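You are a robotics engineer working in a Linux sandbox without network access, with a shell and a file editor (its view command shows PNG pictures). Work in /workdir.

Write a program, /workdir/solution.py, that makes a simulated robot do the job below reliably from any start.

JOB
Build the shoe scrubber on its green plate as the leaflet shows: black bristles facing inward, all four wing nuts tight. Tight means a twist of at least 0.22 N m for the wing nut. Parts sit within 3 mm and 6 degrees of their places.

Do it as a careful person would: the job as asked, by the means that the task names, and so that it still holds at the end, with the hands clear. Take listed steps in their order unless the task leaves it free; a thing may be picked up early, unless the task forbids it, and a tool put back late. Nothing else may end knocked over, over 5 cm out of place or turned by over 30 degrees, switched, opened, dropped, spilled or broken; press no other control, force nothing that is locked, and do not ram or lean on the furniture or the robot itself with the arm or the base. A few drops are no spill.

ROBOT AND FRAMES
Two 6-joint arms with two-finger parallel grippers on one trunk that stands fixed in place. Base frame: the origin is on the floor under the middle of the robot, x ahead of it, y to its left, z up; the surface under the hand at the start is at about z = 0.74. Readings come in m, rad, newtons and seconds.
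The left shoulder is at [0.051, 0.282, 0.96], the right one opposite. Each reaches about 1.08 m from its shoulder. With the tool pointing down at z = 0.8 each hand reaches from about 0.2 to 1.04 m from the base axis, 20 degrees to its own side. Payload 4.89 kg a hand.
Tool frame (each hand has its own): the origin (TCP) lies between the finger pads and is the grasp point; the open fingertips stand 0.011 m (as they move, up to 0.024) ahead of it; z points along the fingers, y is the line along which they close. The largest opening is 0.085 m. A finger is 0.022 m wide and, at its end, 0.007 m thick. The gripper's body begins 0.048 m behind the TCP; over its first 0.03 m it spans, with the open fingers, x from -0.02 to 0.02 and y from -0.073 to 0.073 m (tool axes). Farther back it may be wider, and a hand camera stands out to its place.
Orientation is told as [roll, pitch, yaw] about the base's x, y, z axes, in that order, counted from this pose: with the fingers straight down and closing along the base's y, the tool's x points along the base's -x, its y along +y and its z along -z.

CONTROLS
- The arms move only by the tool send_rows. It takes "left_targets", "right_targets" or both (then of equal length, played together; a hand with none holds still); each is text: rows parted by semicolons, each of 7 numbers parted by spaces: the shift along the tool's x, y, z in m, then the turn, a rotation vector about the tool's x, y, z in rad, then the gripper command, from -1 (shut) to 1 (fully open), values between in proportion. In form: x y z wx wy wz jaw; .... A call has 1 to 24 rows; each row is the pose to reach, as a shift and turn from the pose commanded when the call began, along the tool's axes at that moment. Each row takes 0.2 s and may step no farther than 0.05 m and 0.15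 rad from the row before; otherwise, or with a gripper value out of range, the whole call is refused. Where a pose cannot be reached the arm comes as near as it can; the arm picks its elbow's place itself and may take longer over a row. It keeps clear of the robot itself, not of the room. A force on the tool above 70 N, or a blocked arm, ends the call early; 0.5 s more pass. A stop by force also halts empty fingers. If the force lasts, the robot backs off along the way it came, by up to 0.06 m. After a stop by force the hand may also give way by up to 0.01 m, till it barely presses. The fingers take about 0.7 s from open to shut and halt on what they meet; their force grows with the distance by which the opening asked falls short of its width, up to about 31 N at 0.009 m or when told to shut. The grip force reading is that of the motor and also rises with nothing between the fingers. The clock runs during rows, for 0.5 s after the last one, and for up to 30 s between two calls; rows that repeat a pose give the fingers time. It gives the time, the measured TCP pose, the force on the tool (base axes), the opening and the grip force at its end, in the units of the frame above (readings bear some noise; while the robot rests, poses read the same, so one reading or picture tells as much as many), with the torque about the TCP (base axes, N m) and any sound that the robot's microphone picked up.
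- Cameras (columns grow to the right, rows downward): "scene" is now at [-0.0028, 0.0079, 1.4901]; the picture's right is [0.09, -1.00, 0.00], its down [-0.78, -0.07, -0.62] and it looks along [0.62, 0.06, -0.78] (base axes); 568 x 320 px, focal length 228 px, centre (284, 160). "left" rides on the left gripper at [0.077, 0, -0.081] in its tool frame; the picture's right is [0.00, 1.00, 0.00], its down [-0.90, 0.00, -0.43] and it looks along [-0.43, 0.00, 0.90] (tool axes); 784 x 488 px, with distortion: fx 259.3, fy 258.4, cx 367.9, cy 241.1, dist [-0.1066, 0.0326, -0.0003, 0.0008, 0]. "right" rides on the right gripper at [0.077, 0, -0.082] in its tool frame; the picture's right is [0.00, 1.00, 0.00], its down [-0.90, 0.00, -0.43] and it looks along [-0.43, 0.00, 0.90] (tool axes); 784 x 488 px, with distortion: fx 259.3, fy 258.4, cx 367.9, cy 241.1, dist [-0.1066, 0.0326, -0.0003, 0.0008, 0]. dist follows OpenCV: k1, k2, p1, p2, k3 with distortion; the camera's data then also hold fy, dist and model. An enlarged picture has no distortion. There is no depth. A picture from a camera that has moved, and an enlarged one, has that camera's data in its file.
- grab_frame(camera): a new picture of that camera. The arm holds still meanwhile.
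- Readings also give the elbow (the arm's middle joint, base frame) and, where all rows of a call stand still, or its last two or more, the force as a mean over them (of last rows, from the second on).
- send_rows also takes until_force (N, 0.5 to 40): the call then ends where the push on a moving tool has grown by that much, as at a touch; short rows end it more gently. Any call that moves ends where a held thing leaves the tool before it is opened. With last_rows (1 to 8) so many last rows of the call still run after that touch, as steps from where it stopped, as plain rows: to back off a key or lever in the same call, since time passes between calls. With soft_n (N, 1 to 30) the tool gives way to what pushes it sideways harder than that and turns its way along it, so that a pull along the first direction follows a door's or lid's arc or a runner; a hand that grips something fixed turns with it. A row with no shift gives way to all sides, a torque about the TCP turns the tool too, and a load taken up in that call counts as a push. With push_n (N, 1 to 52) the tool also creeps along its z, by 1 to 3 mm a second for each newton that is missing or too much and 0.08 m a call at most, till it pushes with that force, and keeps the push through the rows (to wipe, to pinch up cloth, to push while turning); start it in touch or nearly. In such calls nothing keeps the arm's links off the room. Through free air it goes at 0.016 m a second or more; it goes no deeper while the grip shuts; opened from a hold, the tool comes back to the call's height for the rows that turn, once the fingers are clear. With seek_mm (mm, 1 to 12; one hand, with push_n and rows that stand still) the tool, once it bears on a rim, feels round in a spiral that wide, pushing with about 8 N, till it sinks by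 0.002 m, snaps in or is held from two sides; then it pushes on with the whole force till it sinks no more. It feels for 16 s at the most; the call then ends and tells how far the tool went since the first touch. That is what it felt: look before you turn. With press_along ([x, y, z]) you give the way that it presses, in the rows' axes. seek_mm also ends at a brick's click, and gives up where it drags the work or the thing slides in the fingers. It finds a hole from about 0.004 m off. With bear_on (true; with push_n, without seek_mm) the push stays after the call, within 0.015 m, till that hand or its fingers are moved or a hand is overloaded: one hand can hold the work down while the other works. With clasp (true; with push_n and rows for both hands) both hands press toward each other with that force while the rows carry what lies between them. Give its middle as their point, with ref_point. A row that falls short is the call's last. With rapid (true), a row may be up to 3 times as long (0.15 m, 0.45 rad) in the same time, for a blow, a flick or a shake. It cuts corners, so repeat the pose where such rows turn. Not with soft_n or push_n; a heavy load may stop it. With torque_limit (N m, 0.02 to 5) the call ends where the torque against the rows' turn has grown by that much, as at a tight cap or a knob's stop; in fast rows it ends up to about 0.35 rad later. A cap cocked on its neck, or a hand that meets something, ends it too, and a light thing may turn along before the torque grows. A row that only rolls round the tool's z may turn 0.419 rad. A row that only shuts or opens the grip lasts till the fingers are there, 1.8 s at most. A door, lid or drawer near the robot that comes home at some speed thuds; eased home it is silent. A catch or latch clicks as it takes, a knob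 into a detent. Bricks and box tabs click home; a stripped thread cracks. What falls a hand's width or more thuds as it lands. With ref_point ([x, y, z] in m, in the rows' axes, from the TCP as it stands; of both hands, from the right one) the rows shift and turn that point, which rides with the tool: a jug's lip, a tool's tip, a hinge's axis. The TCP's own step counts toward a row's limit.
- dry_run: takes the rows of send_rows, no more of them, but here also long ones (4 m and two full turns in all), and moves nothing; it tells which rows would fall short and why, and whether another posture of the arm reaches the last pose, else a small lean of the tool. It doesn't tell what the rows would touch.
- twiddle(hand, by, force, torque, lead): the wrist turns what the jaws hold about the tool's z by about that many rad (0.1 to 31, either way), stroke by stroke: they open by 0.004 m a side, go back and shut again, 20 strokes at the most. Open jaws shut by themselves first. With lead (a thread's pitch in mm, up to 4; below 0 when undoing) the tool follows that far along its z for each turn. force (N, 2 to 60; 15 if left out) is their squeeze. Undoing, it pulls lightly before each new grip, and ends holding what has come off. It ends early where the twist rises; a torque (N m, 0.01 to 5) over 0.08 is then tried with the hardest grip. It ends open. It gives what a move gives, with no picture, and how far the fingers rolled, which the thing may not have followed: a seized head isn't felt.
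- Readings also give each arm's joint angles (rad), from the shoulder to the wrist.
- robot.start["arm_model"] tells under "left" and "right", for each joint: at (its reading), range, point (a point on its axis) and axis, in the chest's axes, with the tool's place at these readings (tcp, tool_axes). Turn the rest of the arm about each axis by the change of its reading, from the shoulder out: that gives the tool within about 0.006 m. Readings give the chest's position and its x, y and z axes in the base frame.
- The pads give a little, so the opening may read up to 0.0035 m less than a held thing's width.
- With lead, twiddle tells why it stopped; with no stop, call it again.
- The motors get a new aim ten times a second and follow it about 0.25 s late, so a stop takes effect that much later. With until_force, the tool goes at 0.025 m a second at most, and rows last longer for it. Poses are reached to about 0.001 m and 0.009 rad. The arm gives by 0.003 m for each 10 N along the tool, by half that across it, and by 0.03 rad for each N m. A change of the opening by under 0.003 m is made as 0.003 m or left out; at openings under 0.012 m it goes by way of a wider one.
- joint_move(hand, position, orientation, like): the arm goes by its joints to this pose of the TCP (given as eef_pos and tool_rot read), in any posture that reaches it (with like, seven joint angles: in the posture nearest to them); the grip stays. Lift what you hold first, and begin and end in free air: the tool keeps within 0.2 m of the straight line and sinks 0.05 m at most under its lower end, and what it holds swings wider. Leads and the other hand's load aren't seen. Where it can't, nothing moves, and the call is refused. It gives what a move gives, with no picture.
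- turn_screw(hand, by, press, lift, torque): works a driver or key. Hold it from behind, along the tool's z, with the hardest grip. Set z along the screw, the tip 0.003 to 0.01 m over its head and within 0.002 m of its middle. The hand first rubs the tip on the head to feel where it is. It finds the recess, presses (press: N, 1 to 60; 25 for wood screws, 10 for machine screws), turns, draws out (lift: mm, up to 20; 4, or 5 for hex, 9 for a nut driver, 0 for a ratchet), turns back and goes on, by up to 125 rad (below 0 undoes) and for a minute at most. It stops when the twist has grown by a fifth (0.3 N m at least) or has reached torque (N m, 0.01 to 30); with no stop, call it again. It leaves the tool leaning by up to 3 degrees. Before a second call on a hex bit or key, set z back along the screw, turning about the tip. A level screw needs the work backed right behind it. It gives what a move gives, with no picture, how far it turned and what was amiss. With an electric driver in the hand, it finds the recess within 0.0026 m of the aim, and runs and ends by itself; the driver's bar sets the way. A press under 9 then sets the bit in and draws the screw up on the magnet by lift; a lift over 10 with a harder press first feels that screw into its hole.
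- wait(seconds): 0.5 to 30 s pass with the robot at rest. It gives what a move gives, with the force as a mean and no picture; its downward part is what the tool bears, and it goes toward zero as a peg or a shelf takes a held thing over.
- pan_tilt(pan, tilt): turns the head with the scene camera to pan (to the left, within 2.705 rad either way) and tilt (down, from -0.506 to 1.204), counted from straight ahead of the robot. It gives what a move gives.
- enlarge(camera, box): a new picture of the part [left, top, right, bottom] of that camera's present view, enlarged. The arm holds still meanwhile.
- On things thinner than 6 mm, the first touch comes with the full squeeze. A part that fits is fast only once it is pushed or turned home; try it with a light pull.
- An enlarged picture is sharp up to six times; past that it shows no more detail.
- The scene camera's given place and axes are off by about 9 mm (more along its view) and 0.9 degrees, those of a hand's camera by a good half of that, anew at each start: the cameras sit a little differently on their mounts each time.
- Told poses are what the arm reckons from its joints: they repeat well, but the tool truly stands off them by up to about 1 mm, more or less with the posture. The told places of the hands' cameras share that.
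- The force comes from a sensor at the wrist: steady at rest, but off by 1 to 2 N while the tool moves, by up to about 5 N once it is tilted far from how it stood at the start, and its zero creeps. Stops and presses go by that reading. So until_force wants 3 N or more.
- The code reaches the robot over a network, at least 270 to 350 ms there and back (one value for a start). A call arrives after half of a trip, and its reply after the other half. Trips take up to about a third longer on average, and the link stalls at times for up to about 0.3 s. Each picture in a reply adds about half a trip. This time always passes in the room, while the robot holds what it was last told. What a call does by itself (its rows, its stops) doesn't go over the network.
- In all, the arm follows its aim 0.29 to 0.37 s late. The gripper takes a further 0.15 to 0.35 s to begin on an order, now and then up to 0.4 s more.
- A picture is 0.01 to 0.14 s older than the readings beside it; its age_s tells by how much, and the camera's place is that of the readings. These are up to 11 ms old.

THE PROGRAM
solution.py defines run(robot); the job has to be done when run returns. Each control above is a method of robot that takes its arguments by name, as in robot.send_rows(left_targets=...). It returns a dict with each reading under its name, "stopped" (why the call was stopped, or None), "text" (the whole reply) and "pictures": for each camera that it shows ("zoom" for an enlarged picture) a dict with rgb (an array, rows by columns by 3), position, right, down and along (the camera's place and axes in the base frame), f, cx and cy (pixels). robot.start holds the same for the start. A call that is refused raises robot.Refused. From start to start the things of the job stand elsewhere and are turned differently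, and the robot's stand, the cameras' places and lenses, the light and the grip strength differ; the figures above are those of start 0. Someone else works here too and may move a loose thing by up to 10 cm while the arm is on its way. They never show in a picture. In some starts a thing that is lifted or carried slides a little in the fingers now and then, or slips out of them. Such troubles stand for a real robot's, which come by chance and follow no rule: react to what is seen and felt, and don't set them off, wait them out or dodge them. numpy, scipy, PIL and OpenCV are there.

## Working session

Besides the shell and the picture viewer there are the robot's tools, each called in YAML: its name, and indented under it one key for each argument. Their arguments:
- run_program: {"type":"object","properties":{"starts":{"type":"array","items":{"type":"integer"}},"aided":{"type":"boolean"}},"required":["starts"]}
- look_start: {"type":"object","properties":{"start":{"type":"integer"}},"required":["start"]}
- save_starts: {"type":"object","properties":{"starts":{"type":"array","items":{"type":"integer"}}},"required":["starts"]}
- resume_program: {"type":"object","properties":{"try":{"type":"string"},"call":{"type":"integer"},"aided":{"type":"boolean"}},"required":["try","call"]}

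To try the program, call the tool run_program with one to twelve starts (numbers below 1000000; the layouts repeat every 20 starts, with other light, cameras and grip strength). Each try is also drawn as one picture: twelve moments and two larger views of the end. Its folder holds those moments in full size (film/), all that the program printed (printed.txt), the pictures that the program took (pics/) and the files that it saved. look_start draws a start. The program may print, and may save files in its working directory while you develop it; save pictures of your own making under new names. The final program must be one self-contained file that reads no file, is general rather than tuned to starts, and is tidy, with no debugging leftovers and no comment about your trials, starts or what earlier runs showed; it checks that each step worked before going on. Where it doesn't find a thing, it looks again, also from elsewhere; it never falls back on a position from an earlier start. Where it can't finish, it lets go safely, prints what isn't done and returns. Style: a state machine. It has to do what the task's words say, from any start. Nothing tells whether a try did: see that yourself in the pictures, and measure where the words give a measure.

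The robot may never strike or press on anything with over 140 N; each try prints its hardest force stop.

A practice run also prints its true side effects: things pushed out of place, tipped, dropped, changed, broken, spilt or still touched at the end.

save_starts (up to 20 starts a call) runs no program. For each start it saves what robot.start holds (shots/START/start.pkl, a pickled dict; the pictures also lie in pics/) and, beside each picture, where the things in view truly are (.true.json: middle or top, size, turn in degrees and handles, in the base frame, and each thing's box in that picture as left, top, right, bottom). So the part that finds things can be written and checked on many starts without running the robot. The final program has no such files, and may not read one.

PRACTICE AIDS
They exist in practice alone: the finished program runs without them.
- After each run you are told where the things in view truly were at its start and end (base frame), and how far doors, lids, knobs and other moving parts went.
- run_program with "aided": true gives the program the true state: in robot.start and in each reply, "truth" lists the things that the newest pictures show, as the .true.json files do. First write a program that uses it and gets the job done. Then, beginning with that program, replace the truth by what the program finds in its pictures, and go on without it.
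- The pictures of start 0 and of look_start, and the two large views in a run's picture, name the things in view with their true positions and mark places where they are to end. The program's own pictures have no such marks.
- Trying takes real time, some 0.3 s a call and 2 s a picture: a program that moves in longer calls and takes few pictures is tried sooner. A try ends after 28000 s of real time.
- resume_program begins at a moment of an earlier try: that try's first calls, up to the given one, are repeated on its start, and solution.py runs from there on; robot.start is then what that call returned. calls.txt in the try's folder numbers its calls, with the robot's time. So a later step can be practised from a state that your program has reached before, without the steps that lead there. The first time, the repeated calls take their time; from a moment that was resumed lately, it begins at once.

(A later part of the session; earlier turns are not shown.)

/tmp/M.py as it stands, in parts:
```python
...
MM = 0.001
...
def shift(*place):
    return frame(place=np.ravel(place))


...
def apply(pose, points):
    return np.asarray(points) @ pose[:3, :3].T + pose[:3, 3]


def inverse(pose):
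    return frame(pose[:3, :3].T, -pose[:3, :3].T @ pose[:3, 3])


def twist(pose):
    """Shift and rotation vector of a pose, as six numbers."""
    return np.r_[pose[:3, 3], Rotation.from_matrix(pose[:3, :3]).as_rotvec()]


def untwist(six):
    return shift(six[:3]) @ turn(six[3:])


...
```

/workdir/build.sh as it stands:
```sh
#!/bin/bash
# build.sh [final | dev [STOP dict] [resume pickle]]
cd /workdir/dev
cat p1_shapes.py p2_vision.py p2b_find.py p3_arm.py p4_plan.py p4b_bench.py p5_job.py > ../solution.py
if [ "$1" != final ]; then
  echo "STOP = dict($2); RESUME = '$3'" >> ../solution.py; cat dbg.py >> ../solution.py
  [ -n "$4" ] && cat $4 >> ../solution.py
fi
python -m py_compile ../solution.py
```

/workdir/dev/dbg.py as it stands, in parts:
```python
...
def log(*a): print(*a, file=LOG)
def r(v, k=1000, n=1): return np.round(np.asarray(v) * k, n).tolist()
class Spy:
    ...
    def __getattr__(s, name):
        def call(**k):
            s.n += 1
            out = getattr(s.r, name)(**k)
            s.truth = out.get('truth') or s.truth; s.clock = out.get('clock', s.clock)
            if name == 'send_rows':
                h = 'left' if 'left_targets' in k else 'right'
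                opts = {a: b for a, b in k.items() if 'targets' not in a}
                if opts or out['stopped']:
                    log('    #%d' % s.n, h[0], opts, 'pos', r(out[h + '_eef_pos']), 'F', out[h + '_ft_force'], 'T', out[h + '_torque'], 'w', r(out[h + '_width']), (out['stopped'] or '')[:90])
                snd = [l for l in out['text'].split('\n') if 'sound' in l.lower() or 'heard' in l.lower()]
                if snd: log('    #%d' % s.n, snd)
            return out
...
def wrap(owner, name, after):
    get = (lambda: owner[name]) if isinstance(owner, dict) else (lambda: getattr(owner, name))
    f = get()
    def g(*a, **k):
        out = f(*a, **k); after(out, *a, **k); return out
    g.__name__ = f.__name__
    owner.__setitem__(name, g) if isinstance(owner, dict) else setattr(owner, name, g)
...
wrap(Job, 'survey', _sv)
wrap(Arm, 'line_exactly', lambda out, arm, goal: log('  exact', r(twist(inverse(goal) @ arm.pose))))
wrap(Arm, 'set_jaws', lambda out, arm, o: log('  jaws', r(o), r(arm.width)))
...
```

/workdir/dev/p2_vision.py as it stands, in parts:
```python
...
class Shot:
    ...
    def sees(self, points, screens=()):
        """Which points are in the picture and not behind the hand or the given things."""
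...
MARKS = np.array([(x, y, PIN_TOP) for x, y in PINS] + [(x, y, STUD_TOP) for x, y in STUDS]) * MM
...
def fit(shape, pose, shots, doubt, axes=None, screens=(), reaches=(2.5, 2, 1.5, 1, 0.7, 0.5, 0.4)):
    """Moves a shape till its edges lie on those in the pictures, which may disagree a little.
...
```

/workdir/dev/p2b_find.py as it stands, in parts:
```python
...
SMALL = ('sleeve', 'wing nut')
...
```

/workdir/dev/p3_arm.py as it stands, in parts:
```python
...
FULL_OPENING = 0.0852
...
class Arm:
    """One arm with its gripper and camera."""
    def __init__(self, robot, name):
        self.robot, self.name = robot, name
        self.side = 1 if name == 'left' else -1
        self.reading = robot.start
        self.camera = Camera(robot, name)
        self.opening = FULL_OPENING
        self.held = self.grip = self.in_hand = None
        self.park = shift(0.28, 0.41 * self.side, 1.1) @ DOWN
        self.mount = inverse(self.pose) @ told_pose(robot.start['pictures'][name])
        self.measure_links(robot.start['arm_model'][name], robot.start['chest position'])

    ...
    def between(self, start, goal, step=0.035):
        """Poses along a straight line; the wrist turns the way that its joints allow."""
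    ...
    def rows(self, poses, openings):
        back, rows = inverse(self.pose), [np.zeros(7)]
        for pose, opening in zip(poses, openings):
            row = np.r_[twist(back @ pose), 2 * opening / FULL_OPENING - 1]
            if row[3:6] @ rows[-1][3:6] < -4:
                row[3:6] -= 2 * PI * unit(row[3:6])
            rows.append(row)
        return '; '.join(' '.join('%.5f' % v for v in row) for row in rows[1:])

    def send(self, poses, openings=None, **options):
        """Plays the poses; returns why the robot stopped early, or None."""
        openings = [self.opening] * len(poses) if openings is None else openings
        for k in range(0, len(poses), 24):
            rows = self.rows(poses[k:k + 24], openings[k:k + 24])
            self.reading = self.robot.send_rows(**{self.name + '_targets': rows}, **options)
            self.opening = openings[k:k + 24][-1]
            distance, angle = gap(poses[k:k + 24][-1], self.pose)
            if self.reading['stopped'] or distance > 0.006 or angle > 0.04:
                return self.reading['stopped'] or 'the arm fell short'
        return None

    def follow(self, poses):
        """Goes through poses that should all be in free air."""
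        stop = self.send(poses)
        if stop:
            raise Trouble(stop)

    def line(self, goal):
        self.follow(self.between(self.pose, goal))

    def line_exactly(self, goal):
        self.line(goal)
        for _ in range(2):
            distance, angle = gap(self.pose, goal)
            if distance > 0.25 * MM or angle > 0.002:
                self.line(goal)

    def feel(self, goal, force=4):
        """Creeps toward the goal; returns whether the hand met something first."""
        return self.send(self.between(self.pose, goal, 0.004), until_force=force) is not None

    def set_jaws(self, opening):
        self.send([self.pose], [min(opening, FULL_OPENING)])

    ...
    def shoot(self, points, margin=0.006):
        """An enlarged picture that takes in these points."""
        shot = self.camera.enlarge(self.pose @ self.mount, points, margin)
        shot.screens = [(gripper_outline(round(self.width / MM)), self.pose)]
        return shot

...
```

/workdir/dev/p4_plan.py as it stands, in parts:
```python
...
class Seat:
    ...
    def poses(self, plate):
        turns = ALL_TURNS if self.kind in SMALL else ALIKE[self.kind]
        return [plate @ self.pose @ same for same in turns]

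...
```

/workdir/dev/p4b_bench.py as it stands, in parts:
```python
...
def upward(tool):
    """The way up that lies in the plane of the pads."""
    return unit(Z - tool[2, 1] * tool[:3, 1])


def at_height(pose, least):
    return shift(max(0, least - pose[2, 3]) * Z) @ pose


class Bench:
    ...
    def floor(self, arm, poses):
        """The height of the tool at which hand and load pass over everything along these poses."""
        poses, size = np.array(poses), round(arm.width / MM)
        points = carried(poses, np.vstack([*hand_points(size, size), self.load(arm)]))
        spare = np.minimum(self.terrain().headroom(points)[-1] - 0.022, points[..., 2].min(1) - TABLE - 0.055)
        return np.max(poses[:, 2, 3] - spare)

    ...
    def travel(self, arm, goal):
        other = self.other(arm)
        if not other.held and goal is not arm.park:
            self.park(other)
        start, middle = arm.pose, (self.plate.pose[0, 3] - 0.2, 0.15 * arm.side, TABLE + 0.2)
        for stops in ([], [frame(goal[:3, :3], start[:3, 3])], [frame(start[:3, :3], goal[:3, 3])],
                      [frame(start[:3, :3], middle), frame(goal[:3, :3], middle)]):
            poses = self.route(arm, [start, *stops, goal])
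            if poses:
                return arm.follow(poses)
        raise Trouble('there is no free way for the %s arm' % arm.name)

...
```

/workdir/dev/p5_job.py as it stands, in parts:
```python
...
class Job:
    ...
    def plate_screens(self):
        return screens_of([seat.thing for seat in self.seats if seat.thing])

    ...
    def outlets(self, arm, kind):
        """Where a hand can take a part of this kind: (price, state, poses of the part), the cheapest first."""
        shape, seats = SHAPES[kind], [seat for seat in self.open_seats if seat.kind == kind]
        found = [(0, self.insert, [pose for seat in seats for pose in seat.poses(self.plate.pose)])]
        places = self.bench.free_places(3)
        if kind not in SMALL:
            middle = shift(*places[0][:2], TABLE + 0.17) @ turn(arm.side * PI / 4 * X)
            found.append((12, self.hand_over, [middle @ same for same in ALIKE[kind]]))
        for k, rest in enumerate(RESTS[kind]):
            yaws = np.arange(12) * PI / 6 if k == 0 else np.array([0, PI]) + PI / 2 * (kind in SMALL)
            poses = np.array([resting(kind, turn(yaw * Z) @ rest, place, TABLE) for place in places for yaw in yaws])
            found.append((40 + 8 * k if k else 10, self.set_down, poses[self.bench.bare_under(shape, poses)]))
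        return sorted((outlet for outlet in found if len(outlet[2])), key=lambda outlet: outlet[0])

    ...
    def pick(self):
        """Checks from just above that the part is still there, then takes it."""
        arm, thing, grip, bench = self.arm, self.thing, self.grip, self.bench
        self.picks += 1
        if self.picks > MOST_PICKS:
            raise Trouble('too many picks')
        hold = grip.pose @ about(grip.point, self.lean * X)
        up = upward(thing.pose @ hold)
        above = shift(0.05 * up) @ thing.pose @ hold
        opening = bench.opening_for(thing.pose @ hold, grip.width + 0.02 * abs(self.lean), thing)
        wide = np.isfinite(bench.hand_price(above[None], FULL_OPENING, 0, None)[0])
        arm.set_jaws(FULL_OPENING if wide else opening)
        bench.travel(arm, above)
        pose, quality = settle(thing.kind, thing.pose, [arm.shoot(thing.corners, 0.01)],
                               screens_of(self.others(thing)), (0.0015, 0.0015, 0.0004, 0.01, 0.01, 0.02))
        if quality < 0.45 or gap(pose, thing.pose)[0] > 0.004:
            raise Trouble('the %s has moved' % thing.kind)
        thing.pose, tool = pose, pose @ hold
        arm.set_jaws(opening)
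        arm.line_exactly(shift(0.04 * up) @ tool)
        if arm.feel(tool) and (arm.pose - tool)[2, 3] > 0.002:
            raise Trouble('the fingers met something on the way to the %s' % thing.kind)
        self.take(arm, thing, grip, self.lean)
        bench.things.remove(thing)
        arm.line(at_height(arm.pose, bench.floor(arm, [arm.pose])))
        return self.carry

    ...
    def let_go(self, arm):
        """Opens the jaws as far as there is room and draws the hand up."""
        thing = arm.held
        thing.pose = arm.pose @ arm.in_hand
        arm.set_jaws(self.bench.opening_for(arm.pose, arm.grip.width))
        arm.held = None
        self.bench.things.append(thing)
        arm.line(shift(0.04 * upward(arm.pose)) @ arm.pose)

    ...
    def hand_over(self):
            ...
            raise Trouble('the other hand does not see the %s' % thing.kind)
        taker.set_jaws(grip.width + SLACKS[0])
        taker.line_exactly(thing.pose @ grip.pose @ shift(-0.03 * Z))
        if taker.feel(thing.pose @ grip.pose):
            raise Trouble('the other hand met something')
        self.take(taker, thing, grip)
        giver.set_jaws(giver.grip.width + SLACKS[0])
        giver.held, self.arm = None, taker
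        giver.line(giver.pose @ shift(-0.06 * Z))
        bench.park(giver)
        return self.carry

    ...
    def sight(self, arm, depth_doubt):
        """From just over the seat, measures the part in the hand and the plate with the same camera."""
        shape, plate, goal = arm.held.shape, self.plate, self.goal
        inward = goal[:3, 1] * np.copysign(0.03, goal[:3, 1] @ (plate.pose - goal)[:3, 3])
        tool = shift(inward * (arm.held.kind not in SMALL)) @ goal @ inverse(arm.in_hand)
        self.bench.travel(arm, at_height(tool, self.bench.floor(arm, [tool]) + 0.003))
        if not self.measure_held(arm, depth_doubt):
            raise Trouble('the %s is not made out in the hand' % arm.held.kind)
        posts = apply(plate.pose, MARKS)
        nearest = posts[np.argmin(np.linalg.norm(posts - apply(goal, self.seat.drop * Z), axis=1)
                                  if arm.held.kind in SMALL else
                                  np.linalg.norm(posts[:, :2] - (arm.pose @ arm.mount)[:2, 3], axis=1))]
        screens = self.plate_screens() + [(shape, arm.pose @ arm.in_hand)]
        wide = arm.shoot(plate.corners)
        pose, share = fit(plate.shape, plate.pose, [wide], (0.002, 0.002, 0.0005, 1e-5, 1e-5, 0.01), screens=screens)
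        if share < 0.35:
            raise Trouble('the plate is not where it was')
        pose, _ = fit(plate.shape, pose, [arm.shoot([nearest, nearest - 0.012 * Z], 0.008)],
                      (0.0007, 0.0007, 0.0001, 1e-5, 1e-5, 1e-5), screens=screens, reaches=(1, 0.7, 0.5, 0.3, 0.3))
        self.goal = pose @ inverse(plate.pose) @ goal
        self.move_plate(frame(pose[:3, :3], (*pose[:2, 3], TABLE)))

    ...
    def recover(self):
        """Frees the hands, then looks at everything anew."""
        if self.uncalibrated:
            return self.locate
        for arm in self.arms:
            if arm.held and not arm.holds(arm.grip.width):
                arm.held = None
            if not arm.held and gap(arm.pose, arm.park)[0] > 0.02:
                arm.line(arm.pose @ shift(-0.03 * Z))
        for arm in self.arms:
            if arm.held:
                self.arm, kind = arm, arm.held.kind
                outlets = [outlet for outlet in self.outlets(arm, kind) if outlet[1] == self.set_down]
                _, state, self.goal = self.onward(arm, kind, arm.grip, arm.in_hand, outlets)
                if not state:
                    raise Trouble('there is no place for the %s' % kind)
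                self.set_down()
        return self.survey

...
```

run_program:
  starts: [0]

```text
start 0: the program ran to its end; ended at 49 s after 36 calls; force stops 0; side effects: none; picture: runs/013_start0/film.png
truly, at the start (base frame, m): green scrubber plate middle [0.612, 0.112, 0.789], turned -92.0 degrees; red bottom brush middle [0.672, 0.282, 0.769], turned -90.0 degrees; red bottom brush middle [0.672, 0.346, 0.769], turned -90.0 degrees; red bottom brush middle [0.672, 0.41, 0.769], turned -90.0 degrees; scraper bar middle [0.708, 0.513, 0.765], turned 21.0 degrees; black side brush middle [0.672, -0.08, 0.764], turned -90.0 degrees; scraper bar middle [0.67, -0.27, 0.766], turned 0.0 degrees; black side brush middle [0.671, -0.188, 0.764], turned 75.0 degrees; spacer sleeve middle [0.359, 0.348, 0.755], turned -157.0 degrees; spacer sleeve middle [0.473, 0.358, 0.755], turned 9.0 degrees; spacer sleeve middle [0.466, 0.313, 0.755], turned -103.0 degrees; spacer sleeve middle [0.535, 0.394, 0.764], turned -105.0 degrees; wing nut middle [0.495, -0.203, 0.748], turned 13.0 degrees; wing nut middle [0.474, -0.14, 0.748], turned 91.0 degrees; wing nut middle [0.527, -0.327, 0.748], turned 149.0 degrees; wing nut middle [0.449, -0.258, 0.748], turned 109.0 degrees
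truly, at the end (base frame, m): green scrubber plate middle [0.612, 0.112, 0.789], turned -92.0 degrees; red bottom brush middle [0.672, 0.282, 0.769], turned -90.0 degrees; red bottom brush middle [0.672, 0.346, 0.769], turned -90.0 degrees; red bottom brush middle [0.672, 0.41, 0.769], turned -90.0 degrees; scraper bar middle [0.708, 0.513, 0.765], turned 21.0 degrees; black side brush middle [0.672, -0.08, 0.764], turned -90.0 degrees; scraper bar middle [0.67, -0.27, 0.766], turned 0.0 degrees; black side brush middle [0.671, -0.188, 0.764], turned 75.0 degrees; spacer sleeve middle [0.359, 0.348, 0.755], turned -157.0 degrees; spacer sleeve middle [0.473, 0.358, 0.755], turned 9.0 degrees; spacer sleeve middle [0.466, 0.313, 0.755], turned -103.0 degrees; spacer sleeve middle [0.535, 0.394, 0.764], turned -105.0 degrees; wing nut middle [0.495, -0.203, 0.748], turned 13.0 degrees; wing nut middle [0.474, -0.14, 0.748], turned 91.0 degrees; wing nut middle [0.527, -0.327, 0.748], turned 149.0 degrees; wing nut middle [0.449, -0.258, 0.748], turned 109.0 degrees
```

```bash
cd /workdir && cat runs/013_start0/log.txt | cut -c1-400
```

```text
start    [0.2, -0.3, 0.3, 3.0, 0.0, 1.0] [-0.0, -3.0, 3.0, 6.0, 0.0, 1.0]
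clock: 3.5
left_eef_pos: [0.6002, 0.1197, 0.9797]
left_tool_rot: [-0.003, 0.0, 1.199]
left_ft_force: [-0.6, -0.1, 0.2]
left_torque: [0.0, -0.09, 0.01]
left_width: 0.0852
left_grasp_force: 0.0
left_joint angles: [0.288, 0.326, 0.0, 1.611, 1.943, 1.571, 1.489]
left_elbow: [0.1889, 0.3741, 1.362]
right_eef_pos: [0.6297, -0.2836, 1.113]
right_tool_rot: [0.0, 0.0, 0.0]
right_ft_force: [0.2, -0.2, 0.0]
right_torque: [0.02, 0.02, 0.0]
right_width: 0.0852
right_grasp_force: 0.1
right_joint angles: [0.005, 0.187, 0.0, 1.442, 1.627, 1.571, 0.005]
right_elbow: [0.1389, -0.4131, 1.3782]
left joints allow a turn about the tool's z of: [4.538, -1.571]
chest position: [0.0, -0.0001, 0.96]
chest axes: [[1.0, -0.0001, -0.0001], [0.0001, 1.0, 0.0], [0.0001, 0.0, 1.0]]
head pan, tilt: [0.094, 0.899]
still    [-0.1, -0.1, 0.2, 5.0, 0.0, 1.0] [-0.0, -3.0, 5.0, 7.0, -2.0, -1.0]
still    [-0.0, -0.1, 0.2, 5.0, 0.0, 1.0] [-0.0, -3.0, 5.0, 7.0, -2.0, -1.0]
still    [-0.1, -0.1, 0.2, 5.0, 0.0, 1.0] [-0.0, -3.0, 5.0, 7.0, -2.0, -1.0]
down5    [0.2, 0.2, 0.1, 5.0, 0.0, 1.0] [-0.0, -3.0, 5.0, 8.0, -2.0, -1.0]
down5    [0.1, -0.1, -0.1, 5.0, 0.0, 1.0] [-0.0, -2.0, 4.0, 8.0, -2.0, -1.0]
down5    [0.1, 0.1, 0.3, 5.0, 0.0, 1.0] [-0.0, -3.0, 4.0, 8.0, -2.0, -1.0]
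down5    [0.3, 0.1, -0.1, 5.0, 0.0, 1.0] [-0.0, -2.0, 4.0, 8.0, -2.0, -1.0]
feel8    [0.2, 0.0, 0.2, 5.0, 0.0, 1.0] [-0.0, -3.0, 5.0, 7.0, -2.0, -1.0]
feel8    [0.2, 0.0, -0.5, 5.0, 0.0, 1.0] [-0.0, -2.0, 4.0, 7.0, -2.0, -1.0]
feel8    [0.3, -0.0, 0.1, 5.0, 0.0, 1.0] [-0.0, -3.0, 5.0, 9.0, -2.0, -1.0]
x.3      [0.4, 0.3, -0.0, 5.0, 0.0, 1.0] [-0.0, -3.0, 6.0, 9.0, -2.0, -1.0]
x.3      [0.0, -0.4, 0.2, 5.0, 0.0, 1.0] [-0.0, -2.0, 4.0, 7.0, -2.0, -1.0]
x.3      [0.2, -0.1, 0.1, 5.0, 0.0, 1.0] [-0.0, -2.0, 5.0, 7.0, -2.0, -1.0]
x.3      [0.3, 0.2, 0.1, 5.0, 0.0, 1.0] [0.0, -3.0, 6.0, 8.0, -2.0, -1.0]
y.3      [0.6, 0.1, 0.1, 5.0, 0.0, 1.0] [1.0, -3.0, 5.0, 7.0, -2.0, -0.0]
y.3      [-0.2, -0.2, 0.3, 5.0, 0.0, 1.0] [-1.0, -2.0, 5.0, 7.0, -2.0, -2.0]
y.3      [0.2, -0.4, 0.2, 5.0, 0.0, 1.0] [-0.0, -2.0, 4.0, 7.0, -2.0, -1.0]
y.3      [0.5, -0.5, 0.2, 5.0, 0.0, 1.0] [0.0, -2.0, 4.0, 7.0, -2.0, -1.0]
rz2      [0.4, -0.5, 0.2, 5.0, -0.0, -1.0] [0.0, -2.0, 4.0, 7.0, -2.0, 1.0]
rz2      [0.4, -0.5, 0.2, 5.0, -0.0, -3.0] [0.0, -2.0, 4.0, 7.0, -2.0, 3.0]
rz2      [0.4, -0.5, 0.2, 5.0, -0.0, -5.0] [0.0, -2.0, 4.0, 7.0, -2.0, 5.0]
rz2      [-0.5, -0.1, 0.1, 5.0, 0.0, 2.0] [-2.0, -2.0, 6.0, 7.0, -2.0, -3.0]
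rz-2     [-0.5, -0.1, 0.1, 5.0, 0.0, 4.0] [-2.0, -2.0, 6.0, 7.0, -2.0, -5.0]
rz-2     [-0.5, -0.1, 0.1, 5.0, 0.0, 6.0] [-2.0, -2.0, 6.0, 7.0, -2.0, -7.0]
rz-2     [-0.4, -0.2, 0.1, 5.0, -0.0, -1.0] [-2.0, -2.0, 6.0, 7.0, -2.0, 0.0]
rz-2     [-0.5, -0.1, 0.1, 5.0, 0.0, 1.0] [-2.0, -2.0, 6.0, 7.0, -2.0, -2.0]
up40     [-0.4, 0.4, -0.2, 5.0, 0.0, 1.0] [-2.0, -3.0, 7.0, 9.0, -2.0, -2.0]
down40   [-0.2, -0.3, 0.3, 2.0, 2.0, 1.0] [-2.0, -2.0, 2.0, 4.0, -2.0, -2.0]
y30      [0.3, -0.6, 0.1, 3.0, 2.0, 1.0] [-1.0, 0.0, 3.0, 4.0, -4.0, -2.0]
y-30     [0.1, -0.6, 0.2, 2.0, 0.0, 1.0] [0.0, 0.0, 2.0, 2.0, 0.0, -1.0]
up40     [-0.2, -0.2, 0.2, 2.0, 2.0, 1.0] [-2.0, -1.0, 3.0, 4.0, -2.0, -2.0]
down40   [0.0, -0.2, -0.1, 2.0, 2.0, 1.0] [0.0, -2.0, 2.0, 2.0, -2.0, -2.0]
y30      [0.2, -0.3, -0.4, 3.0, 2.0, 1.0] [-1.0, -2.0, 3.0, 3.0, -4.0, -2.0]
y-30     [0.4, -0.4, -0.2, 2.0, 0.0, 1.0] [0.0, 0.0, -0.0, 2.0, 0.0, -1.0]
wait [0.2, -0.4, -0.1, 2.0, 2.0, 1.0]
```

```bash
cd /workdir/dev && python - <<'E'
s=open('p3_arm.py').read()
s=s.replace("        self.opening = FULL_OPENING\n        self.held","        self.aim, self.opening = self.pose, FULL_OPENING\n        self.held")
s=s.replace("back, rows = inverse(self.pose)","back, rows = inverse(self.aim)")
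a=s.index("            self.opening = openings[k:k + 24][-1]"); b=s.index("    def follow")
s=s[:a]+'''            self.aim, self.opening = poses[k:k + 24][-1], openings[k:k + 24][-1]
            miss = twist(inverse(self.aim) @ self.pose)
            if self.reading['stopped'] or np.linalg.norm(miss[:3]) > 0.006 or np.linalg.norm(miss[3:]) > 0.04:
                self.aim = self.pose
                return self.reading['stopped'] or 'the arm fell short'
            self.aim = self.aim @ untwist(0.4 * miss)       # a stop leaves the commanded pose a little unsure
        return None

'''+s[b:]
a=s.index("    def line_exactly"); b=s.index("    def feel")
s=s[:a]+s[b:]
s=s.replace("self.between(self.pose, goal","self.between(self.aim, goal").replace("self.send([self.pose], [min","self.send([self.aim], [min")
open('p3_arm.py','w').write(s)
s=open('p4b_bench.py').read()
s=s.replace("start, middle = arm.pose,","start, middle = arm.aim,")
open('p4b_bench.py','w').write(s)
s=open('p5_job.py').read()
s=s.replace("line_exactly","line").replace("found.append((12, self.hand_over","found.append((26, self.hand_over").replace("40 + 8 * k if k else 10","60 + 8 * k if k else 24")
s=s.replace("at_height(arm.pose, bench.floor(arm, [arm.pose]))","at_height(arm.aim, bench.floor(arm, [arm.pose]))").replace("upward(arm.pose)) @ arm.pose","upward(arm.pose)) @ arm.aim").replace("giver.line(giver.pose @","giver.line(giver.aim @").replace("arm.line(arm.pose @ shift(-0.03","arm.line(arm.aim @ shift(-0.03")
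s=s.replace("arm.line(shift(0.04 * up) @ tool)\n","arm.line(shift(0.035 * up) @ tool)\n")
a=s.index("        posts = apply(plate.pose, MARKS)"); b=s.index("        screens = self.plate_screens() + [")
s=s[:a]+s[b:]
s=s.replace("""        pose, _ = fit(plate.shape, pose, [arm.shoot([nearest, nearest - 0.012 * Z], 0.008)],
""","""        posts = apply(pose, MARKS)
        away = np.linalg.norm((posts - (goal if arm.held.kind in SMALL else wide.pose)[:3, 3])[:, :2], axis=1)
        post = posts[np.argmin(away + ~wide.sees(posts + 0.2 * MM * Z, screens))]
        pose, _ = fit(plate.shape, pose, [arm.shoot([post, post - 0.012 * Z], 0.008)],
""")
open('p5_job.py','w').write(s)
s=open('dbg.py').read()
s=s.replace("wrap(Arm, 'line_exactly', lambda out, arm, goal: log('  exact', r(twist(inverse(goal) @ arm.pose))))","""_feel = Arm.feel
def feel(arm, goal, *a):
    log('  feel from', r(twist(inverse(goal) @ arm.pose))); out = _feel(arm, goal, *a); log('    to', r(twist(inverse(goal) @ arm.pose)), out); return out
Arm.feel = feel""").replace("(out['stopped'] or '')[:90]","(out['stopped'] or '')[11:70]")
open('dbg.py','w').write(s)
E
cd ..; ./build.sh dev ""
```

```text
(no output)
```

run_program:
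  starts: [0,1]
  aided: true

```text
start 0: the program ran to its end; ended at 1502 s after 728 calls; force stops 0; side effects: none; picture: runs/014_start0/film.png
truly, at the start (base frame, m): green scrubber plate middle [0.612, 0.112, 0.789], turned -92.0 degrees; red bottom brush middle [0.672, 0.282, 0.769], turned -90.0 degrees; red bottom brush middle [0.672, 0.346, 0.769], turned -90.0 degrees; red bottom brush middle [0.672, 0.41, 0.769], turned -90.0 degrees; scraper bar middle [0.708, 0.513, 0.765], turned 21.0 degrees; black side brush middle [0.672, -0.08, 0.764], turned -90.0 degrees; scraper bar middle [0.67, -0.27, 0.766], turned 0.0 degrees; black side brush middle [0.671, -0.188, 0.764], turned 75.0 degrees; spacer sleeve middle [0.359, 0.348, 0.755], turned -157.0 degrees; spacer sleeve middle [0.473, 0.358, 0.755], turned 9.0 degrees; spacer sleeve middle [0.466, 0.313, 0.755], turned -103.0 degrees; spacer sleeve middle [0.535, 0.394, 0.764], turned -105.0 degrees; wing nut middle [0.495, -0.203, 0.748], turned 13.0 degrees; wing nut middle [0.474, -0.14, 0.748], turned 91.0 degrees; wing nut middle [0.527, -0.327, 0.748], turned 149.0 degrees; wing nut middle [0.449, -0.258, 0.748], turned 109.0 degrees
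truly, at the end (base frame, m): green scrubber plate middle [0.534, 0.096, 0.789], turned -106.0 degrees; red bottom brush middle [0.521, 0.048, 0.77], turned 74.0 degrees; red bottom brush middle [0.549, 0.143, 0.77], turned -106.0 degrees; red bottom brush middle [0.535, 0.096, 0.77], turned -106.0 degrees; scraper bar middle [0.614, 0.072, 0.775], turned -106.0 degrees; black side brush middle [0.671, -0.081, 0.764], turned -90.0 degrees; scraper bar middle [0.438, 0.041, 0.778], turned 156.0 degrees; black side brush middle [0.671, -0.189, 0.764], turned 75.0 degrees; spacer sleeve middle [0.359, 0.348, 0.755], turned -157.0 degrees; spacer sleeve middle [0.473, 0.358, 0.755], turned 9.0 degrees; spacer sleeve middle [0.466, 0.313, 0.755], turned -103.0 degrees; spacer sleeve middle [0.535, 0.394, 0.764], turned -106.0 degrees; wing nut middle [0.494, -0.205, 0.748], turned 12.0 degrees; wing nut middle [0.474, -0.14, 0.748], turned 91.0 degrees; wing nut middle [0.527, -0.327, 0.748], turned 149.0 degrees; wing nut middle [0.449, -0.258, 0.748], turned 109.0 degrees
red brush built in
red brush built in
pick: the red brush has moved
red brush built in
scraper bar built in
insert: the arm fell short
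recover: the arm fell short
insert: the scraper bar does not go home
insert: the scraper bar does not go home
insert: the scraper bar does not go home
insert: the scraper bar does not go home
insert: the arm fell short
recover: stopped in row 13 (left hand): the held thing left the tool; the commanded pose is now the measured one
inspect: the scraper bar is not where it was
pick: the scraper bar has moved
choose: no scraper bar is in sight
survey: the plate is not to be seen
choose: no scraper bar is in sight
choose: no scraper bar is in sight
inspect: the scraper bar is not where it was
survey: the plate is not to be seen
choose: no scraper bar is in sight
                          ~~~~~^^^^^^^^^^^^^^^^^^^^^^^^
  File "solution.py", line 48, in twist
    return np.r_[pose[:3, 3], Rotation.from_matrix(pose[:3, :3]).as_rotvec()]
                              ~~~~~~~~~~~~~~~~~~~~^^^^^^^^^^^^^^
  File "scipy/spatial/transform/_rotation.pyx", line 1143, in scipy.spatial.transform._rotation.Rotation.from_matrix
ValueError: Non-positive determinant (left-handed or null coordinate frame) in rotation matrix 0: [[4.48541893e+25 1.67018134e+26 1.13829901e+22]
 [1.67018134e+26 6.21905277e+26 4.23854672e+22]
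 [1.13829901e+22 4.23854672e+22 2.88874833e+18]].

start 1: the program ran to its end; ended at 1443 s after 690 calls; force stops 17, the hardest at 140 N; side effects: ss bar1 is still touched; picture: runs/014_start1/film.png
truly, at the start (base frame, m): green scrubber plate middle [0.61, 0.006, 0.789], turned -91.0 degrees; red bottom brush middle [0.683, 0.193, 0.769], turned -85.0 degrees; red bottom brush middle [0.678, 0.257, 0.769], turned -85.0 degrees; red bottom brush middle [0.673, 0.32, 0.769], turned -85.0 degrees; scraper bar middle [0.665, 0.39, 0.766], turned 5.0 degrees; black side brush middle [0.672, -0.18, 0.764], turned -90.0 degrees; scraper bar middle [0.759, -0.431, 0.746], turned -179.0 degrees; black side brush middle [0.715, -0.28, 0.764], turned 107.0 degrees; spacer sleeve middle [0.523, 0.283, 0.764], turned 166.0 degrees; spacer sleeve middle [0.409, 0.184, 0.755], turned 164.0 degrees; spacer sleeve middle [0.409, 0.263, 0.755], turned -107.0 degrees; spacer sleeve middle [0.47, 0.313, 0.755], turned -5.0 degrees; wing nut middle [0.49, -0.205, 0.748], turned -33.0 degrees; wing nut middle [0.449, -0.29, 0.748], turned -168.0 degrees; wing nut middle [0.518, -0.425, 0.748], turned -146.0 degrees; wing nut middle [0.471, -0.364, 0.748], turned 108.0 degrees
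truly, at the end (base frame, m): green scrubber plate middle [0.474, 0.049, 0.789], turned -147.0 degrees; red bottom brush middle [0.515, 0.075, 0.77], turned -147.0 degrees; red bottom brush middle [0.433, 0.022, 0.77], turned -147.0 degrees; red bottom brush middle [0.474, 0.048, 0.77], turned -147.0 degrees; scraper bar middle [0.52, -0.02, 0.775], turned -147.0 degrees; black side brush middle [0.671, -0.182, 0.764], turned -90.0 degrees; scraper bar middle [0.304, 0.41, 1.086], turned 0.0 degrees; black side brush middle [0.715, -0.282, 0.764], turned 107.0 degrees; spacer sleeve middle [0.543, 0.302, 0.764], turned 167.0 degrees; spacer sleeve middle [0.409, 0.184, 0.755], turned 164.0 degrees; spacer sleeve middle [0.409, 0.263, 0.755], turned -107.0 degrees; spacer sleeve middle [0.47, 0.313, 0.755], turned -5.0 degrees; wing nut middle [0.489, -0.205, 0.748], turned -34.0 degrees; wing nut middle [0.449, -0.29, 0.748], turned -168.0 degrees; wing nut middle [0.518, -0.425, 0.748], turned -146.0 degrees; wing nut middle [0.471, -0.364, 0.748], turned 108.0 degrees
pped in row 2 (left hand): the force on the tool passed its limit at 86 N (the readings are from after the stop); the commanded pose is now the measured one
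recover: stopped in row 2 (left hand): the force on the tool passed its limit at 84 N (the readings are from after the stop); the commanded pose is now the measured one
recover: stopped in row 2 (left hand): the force on the tool passed its limit at 97 N (the readings are from after the stop); the commanded pose is now the measured one
recover: stopped in row 2 (left hand): the force on the tool passed its limit at 84 N (the readings are from after the stop); the commanded pose is now the measured one
recover: stopped in row 2 (left hand): the force on the tool passed its limit at 98 N (the readings are from after the stop); the commanded pose is now the measured one
recover: stopped in row 2 (left hand): the force on the tool passed its limit at 86 N (the readings are from after the stop); the commanded pose is now the measured one
recover: stopped in row 2 (left hand): the force on the tool passed its limit at 97 N (the readings are from after the stop); the commanded pose is now the measured one
recover: stopped in row 2 (left hand): the force on the tool passed its limit at 85 N (the readings are from after the stop); the commanded pose is now the measured one
recover: stopped in row 2 (left hand): the force on the tool passed its limit at 97 N (the readings are from after the stop); the commanded pose is now the measured one
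recover: stopped in row 2 (left hand): the force on the tool passed its limit at 96 N (the readings are from after the stop); the commanded pose is now the measured one
recover: stopped in row 2 (left hand): the force on the tool passed its limit at 95 N (the readings are from after the stop); the commanded pose is now the measured one
recover: stopped in row 2 (left hand): the force on the tool passed its limit at 91 N (the readings are from after the stop); the commanded pose is now the measured one
recover: stopped in row 2 (left hand): the force on the tool passed its limit at 70 N (the readings are from after the stop); the commanded pose is now the measured one
recover: the arm fell short
recover: stopped in row 3 (left hand): the force on the tool passed its limit at 72 N (the readings are from after the stop); the commanded pose is now the measured one
Not done: scraper bar, sleeve, sleeve, sleeve, sleeve, side brush, side brush, wing nut, wing nut, wing nut, wing nut
```

```bash
cd /workdir; for s in 0 1; do echo == $s; grep -E "TROUBLE|held|^insert|^hand|^set_d|^tight|  to |Error|line " runs/014_start$s/log.txt | grep -A4 -E "^insert|TROUBLE|^hand|Error" | grep -vE "^--" | cut -c1-150 | head -70; done
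```

```text
== 0
insert #63 t=156 cpu=27
  held True share 0.90 off [0.6, -0.7, -0.2, -2.1, -3.4, -6.3] w 32.0 at [614.0, 140.0, 816.0] tilt 1 err [-0.6, -1.0, 0.5] true tilt 1
    to [-0.5, 0.2, -5.2, -4.1, -1.4, -1.8] True
    to [-0.1, 0.1, 0.8, -4.3, -2.7, -0.9] False
  held True share 0.83 off [0.5, -0.4, -0.5, 2.7, 0.2, -5.1] w 32.0 at [672.0, 344.0, 815.0] tilt 0 err [-0.3, -0.7, 0.3] true tilt 0
insert #88 t=199 cpu=30
  held True share 0.84 off [0.4, -0.6, -0.2, -2.5, 0.6, -1.0] w 32.0 at [612.0, 131.0, 835.0] tilt 0 err [-0.5, -1.0, 0.3] true tilt 1
    to [0.3, 0.0, -5.0, 2.5, -2.4, 2.9] True
  TROUBLE the red brush has moved
    to [-0.7, 0.4, 0.3, 2.2, 1.5, -2.4] False
  held True share 0.84 off [0.8, -0.5, 0.0, 1.4, -0.8, -3.2] w 32.0 at [695.0, 362.0, 815.0] tilt 0 err [-0.5, -1.1, 0.3] true tilt 0
insert #139 t=303 cpu=50
  held True share 0.94 off [1.1, -0.3, 0.0, -3.4, 3.8, 8.3] w 32.0 at [612.0, 90.0, 834.0] tilt 0 err [-0.1, 0.3, -0.2] true tilt 0
    to [0.2, -0.9, -4.3, 0.6, 3.8, 0.0] True
    to [-0.0, -0.3, 0.3, 1.9, 1.2, 1.3] False
  held True share 0.93 off [-0.1, -0.9, -0.8, 2.2, -25.9, -3.9] w 4.0 at [708.0, 511.0, 821.0] tilt 9 err [-0.3, -0.9, 0.4] true tilt 10
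insert #167 t=359 cpu=52
  held True share 0.99 off [-0.6, 0.2, -2.2, -0.1, -22.9, -1.3] w 4.0 at [665.0, 109.0, 877.0] tilt 0 err [0.5, -0.0, 1.3] true tilt 1
    to [0.7, 0.2, -5.2, -3.2, -7.9, 0.4] True
    to [-0.3, -0.1, 0.2, -2.0, 2.3, 3.3] False
  held True share 0.91 off [0.4, 0.9, -0.2, -7.3, 15.2, 1.6] w 4.0 at [670.0, -270.0, 811.0] tilt 1 err [0.0, -1.5, -0.5] true tilt 0
insert #193 t=414 cpu=54
  held True share 0.97 off [1.3, -0.4, 0.7, -3.6, 60.7, -3.9] w 4.0 at [558.0, 113.0, 829.0] tilt 2 err [-0.4, -1.6, -1.2] true tilt 1
  TROUBLE the arm fell short
set_down #199 t=425 cpu=55
  TROUBLE the arm fell short
  TROUBLE the arm fell short
set_down #200 t=431 cpu=55
  held True share 0.96 off [0.7, 0.6, 0.3, -17.7, 33.1, 0.4] w 4.0 at [361.0, 19.0, 792.0] tilt 2 err [-0.6, -1.6, 0.4] true tilt 1
    to [-0.2, 0.1, -5.0, -0.8, -14.0, -1.4] True
    to [-0.0, 0.0, 0.3, 3.8, -3.0, -1.9] False
insert #239 t=520 cpu=77
  held True share 0.95 off [0.0, -0.3, -0.3, -0.3, -1.1, 0.6] w 4.0 at [559.0, 112.0, 833.0] tilt 1 err [-0.1, -1.1, -0.3] true tilt 1
    to [0.1, 0.8, -83.3, -7.3, 5.9, 5.2] True
  held True share 0.88 off [0.1, -0.4, -0.6, -3.0, -3.7, -1.3] w 4.0 at [559.0, 112.0, 874.0] tilt 0 err [0.4, -0.8, -0.3] true tilt 1
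    to [0.7, -0.2, -83.5, -1.0, 0.3, -3.3] True
  TROUBLE the scraper bar does not go home
set_down #267 t=552 cpu=78
  held True share 0.96 off [-0.0, -0.7, 0.5, 6.3, -62.9, 0.3] w 4.0 at [362.0, 17.0, 789.0] tilt 3 err [-1.0, -1.1, -0.9] true tilt 2
    to [0.5, 0.4, -4.5, -2.5, -1.9, -3.1] True
    to [0.3, -0.3, 0.0, 4.7, -4.0, -1.3] False
insert #305 t=634 cpu=91
  held True share 0.94 off [0.5, -0.3, 0.1, -2.2, 13.9, 0.5] w 4.0 at [559.0, 112.0, 834.0] tilt 1 err [0.3, -0.4, -0.2] true tilt 1
    to [-1.0, 0.8, -83.3, -4.2, 3.9, 3.3] True
  held True share 0.86 off [0.6, -0.2, -0.2, -2.7, 16.2, 0.8] w 4.0 at [559.0, 111.0, 832.0] tilt 0 err [0.7, -0.5, -0.7] true tilt 1
    to [-1.8, 1.2, -83.2, -9.7, 6.2, 3.3] True
  TROUBLE the scraper bar does not go home
set_down #333 t=666 cpu=91
  held True share 0.97 off [0.6, -0.8, 4.1, 5.7, -16.3, -3.4] w 4.0 at [361.0, 16.0, 789.0] tilt 1 err [-0.5, -1.1, -1.7] true tilt 0
    to [0.1, -0.0, -4.1, 1.7, -6.3, -3.0] True
    to [-0.1, 0.0, -0.3, 2.0, -2.6, 0.7] False
insert #371 t=760 cpu=117
  held True share 0.95 off [0.5, -0.3, 0.2, -2.2, 15.5, 0.1] w 4.0 at [559.0, 112.0, 833.0] tilt 1 err [0.8, -0.1, 0.2] true tilt 0
    to [-1.0, 1.7, -83.3, -12.2, 8.5, 1.7] True
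  held True share 0.89 off [0.9, -0.3, 0.2, -1.7, 21.2, -1.1] w 4.0 at [559.0, 112.0, 833.0] tilt 0 err [0.3, 0.0, 0.5] true tilt 1
    to [-1.8, 1.2, -85.7, -11.7, -4.8, 2.2] True
  TROUBLE the scraper bar does not go home
set_down #399 t=793 cpu=118
  held True share 0.88 off [1.3, -0.5, 1.5, -1.1, 7.6, -1.4] w 4.0 at [361.0, 17.0, 790.0] tilt 1 err [-0.7, -0.3, -1.5] true tilt 0
    to [-0.8, 0.0, -3.2, 0.9, -1.4, 2.0] True
    to [-0.5, -0.0, -0.3, -3.8, 0.0, -2.0] False
insert #437 t=879 cpu=136
  held True share 0.94 off [0.8, -0.4, -0.2, -0.9, 16.4, -0.4] w 4.0 at [558.0, 112.0, 834.0] tilt 2 err [-0.4, -0.6, -0.3] true tilt 1
    to [-1.8, 1.5, -84.0, -10.8, 4.4, 4.0] True
  held True share 0.94 off [0.9, -0.2, -0.3, -3.2, 14.9, -0.2] w 4.0 at [558.0, 112.0, 832.0] tilt 0 err [0.4, -0.1, 0.3] true tilt 1
    to [-1.4, 1.6, -83.6, -12.1, 3.9, 4.1] True
  TROUBLE the scraper bar does not go home
set_down #465 t=912 cpu=137
  held True share 0.98 off [1.1, -1.1, 0.7, 2.6, 2.3, 2.6] w 4.0 at [361.0, 17.0, 790.0] tilt 1 err [-0.8, -1.0, -1.0] true tilt 1
    to [-0.6, -0.4, -4.1, -2.4, -0.8, 3.0] True
== 1
insert #63 t=160 cpu=31
  held True share 0.90 off [0.2, 0.0, 1.0, 10.4, 8.4, -8.4] w 32.0 at [608.0, -25.0, 818.0] tilt 1 err [-0.8, -0.3, 0.1] true tilt 0
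    to [0.1, 0.3, -4.2, -0.6, 1.4, -4.0] True
    to [0.1, 0.1, 0.5, 1.0, -1.1, -3.3] False
  held True share 0.87 off [-0.4, -0.0, 0.5, 6.6, 1.1, -4.3] w 32.0 at [678.0, 255.0, 815.0] tilt 0 err [-0.3, -0.6, 0.0] true tilt 0
insert #88 t=203 cpu=33
  held True share 0.87 off [-0.2, -0.2, 1.3, 11.1, 11.1, -6.5] w 32.0 at [608.0, -15.0, 834.0] tilt 1 err [-1.2, -0.4, -0.7] true tilt 0
    to [-0.2, 0.1, -4.2, -0.8, 4.1, -1.4] True
    to [0.3, -0.6, -0.3, 2.5, -1.0, -2.8] False
  held True share 0.91 off [-0.5, -0.3, 0.2, 8.5, 2.5, -8.5] w 32.0 at [683.0, 191.0, 815.0] tilt 0 err [-0.1, -0.8, 0.1] true tilt 0
insert #113 t=246 cpu=36
  held True share 0.89 off [-0.6, -0.2, 0.4, 10.5, 4.8, -7.1] w 32.0 at [609.0, 25.0, 834.0] tilt 0 err [-1.1, 0.1, 0.2] true tilt 0
    to [-0.4, 0.4, -4.2, 0.5, 0.8, -1.7] True
    to [-0.6, -0.5, -0.7, 3.0, -2.6, -1.9] False
  held True share 0.88 off [0.3, -0.8, 1.6, -0.9, -9.0, -2.5] w 4.0 at [664.0, 388.0, 812.0] tilt 1 err [-0.7, -1.3, -1.1] true tilt 0
insert #138 t=289 cpu=39
  held True share 0.93 off [-0.2, -0.3, -0.4, -3.5, 0.9, 5.1] w 4.0 at [661.0, 3.0, 878.0] tilt 1 err [-0.9, -0.9, 0.1] true tilt 1
    to [-0.3, 0.0, -4.3, -1.5, -2.1, 3.7] True
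    to [-0.4, 0.2, -0.3, -2.4, -2.3, -2.0] False
  held True share 0.98 off [0.5, 0.9, 0.7, 5.1, -6.4, 7.1] w 4.0 at [759.0, -429.0, 801.0] tilt 105 err [-0.4, -1.2, -2.5] true tilt 105
hand_over #164 t=345 cpu=41
  held True share 0.71 off [0.5, 0.0, 1.1, 7.0, -15.3, -5.2] w 4.0 at [359.0, 18.0, 923.0] tilt 45 err [-0.7, 0.4, -1.2] true tilt 46
    to [0.2, -0.5, -0.1, 2.0, 2.4, -1.5] False
  held True share 0.79 off [-0.3, -1.0, 2.0, 3.4, -18.1, -2.8] w 4.0 at [360.0, 15.0, 922.0] tilt 46 err [-0.5, -2.3, -2.6] true tilt 45
insert #179 t=380 cpu=41
  held True share 0.83 off [-0.4, -0.6, -0.1, 6.4, 6.1, 3.9] w 4.0 at [556.0, 6.0, 834.0] tilt 1 err [0.2, -0.9, -1.8] true tilt 1
  TROUBLE the arm fell short
set_down #184 t=389 cpu=41
  TROUBLE the arm fell short
  TROUBLE the arm fell short
set_down #185 t=394 cpu=41
  held True share 0.91 off [-0.5, -0.9, -0.2, 13.4, -2.2, -0.1] w 4.0 at [360.0, 3.0, 792.0] tilt 1 err [-1.1, -1.3, -1.9] true tilt 0
    to [-0.4, 0.1, -3.8, 0.4, -5.2, 3.2] True
  TROUBLE the scraper bar has moved
    to [0.1, 0.2, 0.3, 1.9, 2.0, 4.7] False
  held True share 0.92 off [-0.0, -1.3, -0.5, 5.1, 24.2, 0.3] w 4.0 at [342.0, -80.0, 813.0] tilt 7 err [-0.4, -1.2, -1.4] true tilt 7
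insert #250 t=556 cpu=87
  held True share 0.93 off [0.7, -0.6, -0.2, -0.9, 54.4, 6.4] w 4.0 at [556.0, 6.0, 876.0] tilt 2 err [0.9, -0.2, -2.7] true tilt 1
  TROUBLE the plate is not where it was
set_down #253 t=561 cpu=87
  held True share 0.93 off [0.1, -0.9, 0.2, 0.6, 14.3, -1.5] w 4.0 at [360.0, 3.0, 793.0] tilt 2 err [-0.6, -0.8, -1.2] true tilt 3
    to [-0.3, -0.2, -3.7, 2.6, 5.3, 0.9] True
    to [0.1, 0.3, 0.7, 7.2, 2.3, 2.2] False
insert #291 t=644 cpu=98
  held True share 0.89 off [0.6, 0.2, 0.2, -4.1, 42.9, -3.9] w 4.0 at [556.0, 5.0, 834.0] tilt 1 err [-0.3, -0.6, -2.3] true tilt 2
  TROUBLE the plate is not where it was
set_down #294 t=650 cpu=98
  held True share 0.86 off [0.3, -0.6, 1.7, -13.2, -21.8, -9.2] w 4.0 at [359.0, 2.0, 792.0] tilt 4 err [-0.6, -0.5, -2.0] true tilt 3
    to [-0.7, 0.3, -2.4, 0.7, -7.8, -0.9] True
    to [-0.0, 0.0, -0.1, 1.8, -1.1, 0.9] False
insert #332 t=738 cpu=117
  held True share 0.98 off [-0.2, -0.7, -1.9, -2.2, 8.7, 0.6] w 4.0 at [557.0, 6.0, 836.0] tilt 1 err [-0.4, -1.2, -0.0] true tilt 1
  TROUBLE the plate is not where it was
set_down #335 t=744 cpu=117
  held True share 0.88 off [0.3, -1.1, -0.6, 5.4, 23.3, 2.0] w 4.0 at [359.0, 4.0, 791.0] tilt 1 err [-0.3, -1.5, -1.4] true tilt 1
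    to [-0.3, 0.4, -5.2, -1.7, -0.7, -1.7] True
    to [-0.6, -0.5, 0.4, -1.4, -0.1, -1.9] False
insert #373 t=829 cpu=134
  held True share 0.90 off [1.4, 0.2, -0.1, -2.5, 41.2, -0.1] w 4.0 at [556.0, 5.0, 835.0] tilt 2 err [0.2, -1.1, -1.5] true tilt 1
    to [-3.8, 1.9, -84.6, -6.5, -0.8, 1.1] True
  held True share 0.91 off [1.5, 0.4, -1.6, -0.8, 42.8, -1.7] w 4.0 at [556.0, 6.0, 874.0] tilt 0 err [0.0, -1.2, 0.4] true tilt 1
  TROUBLE the plate is not where it was
set_down #383 t=842 cpu=134
  held True share 0.78 off [1.3, -0.5, -0.3, -5.9, 3.0, -10.2] w 4.0 at [359.0, 3.0, 792.0] tilt 2 err [-0.8, 0.0, -0.0] true tilt 0
    to [0.1, 0.2, -4.3, -2.9, -9.0, 4.3] True
    to [0.1, -0.2, 0.3, 0.1, -0.5, -3.1] False
insert #421 t=938 cpu=161
  held True share 0.93 off [0.3, -0.1, -0.3, -8.7, 41.3, -3.9] w 4.0 at [556.0, 4.0, 833.0] tilt 1 err [-0.4, -0.9, -2.0] true tilt 1
    to [-2.9, 1.0, -84.3, -10.7, -2.7, -1.8] True
  held True share 0.91 off [0.9, -0.4, -1.0, -4.9, 49.5, -3.7] w 4.0 at [555.0, 6.0, 879.0] tilt 0 err [-0.5, -1.2, -0.3] true tilt 0
```

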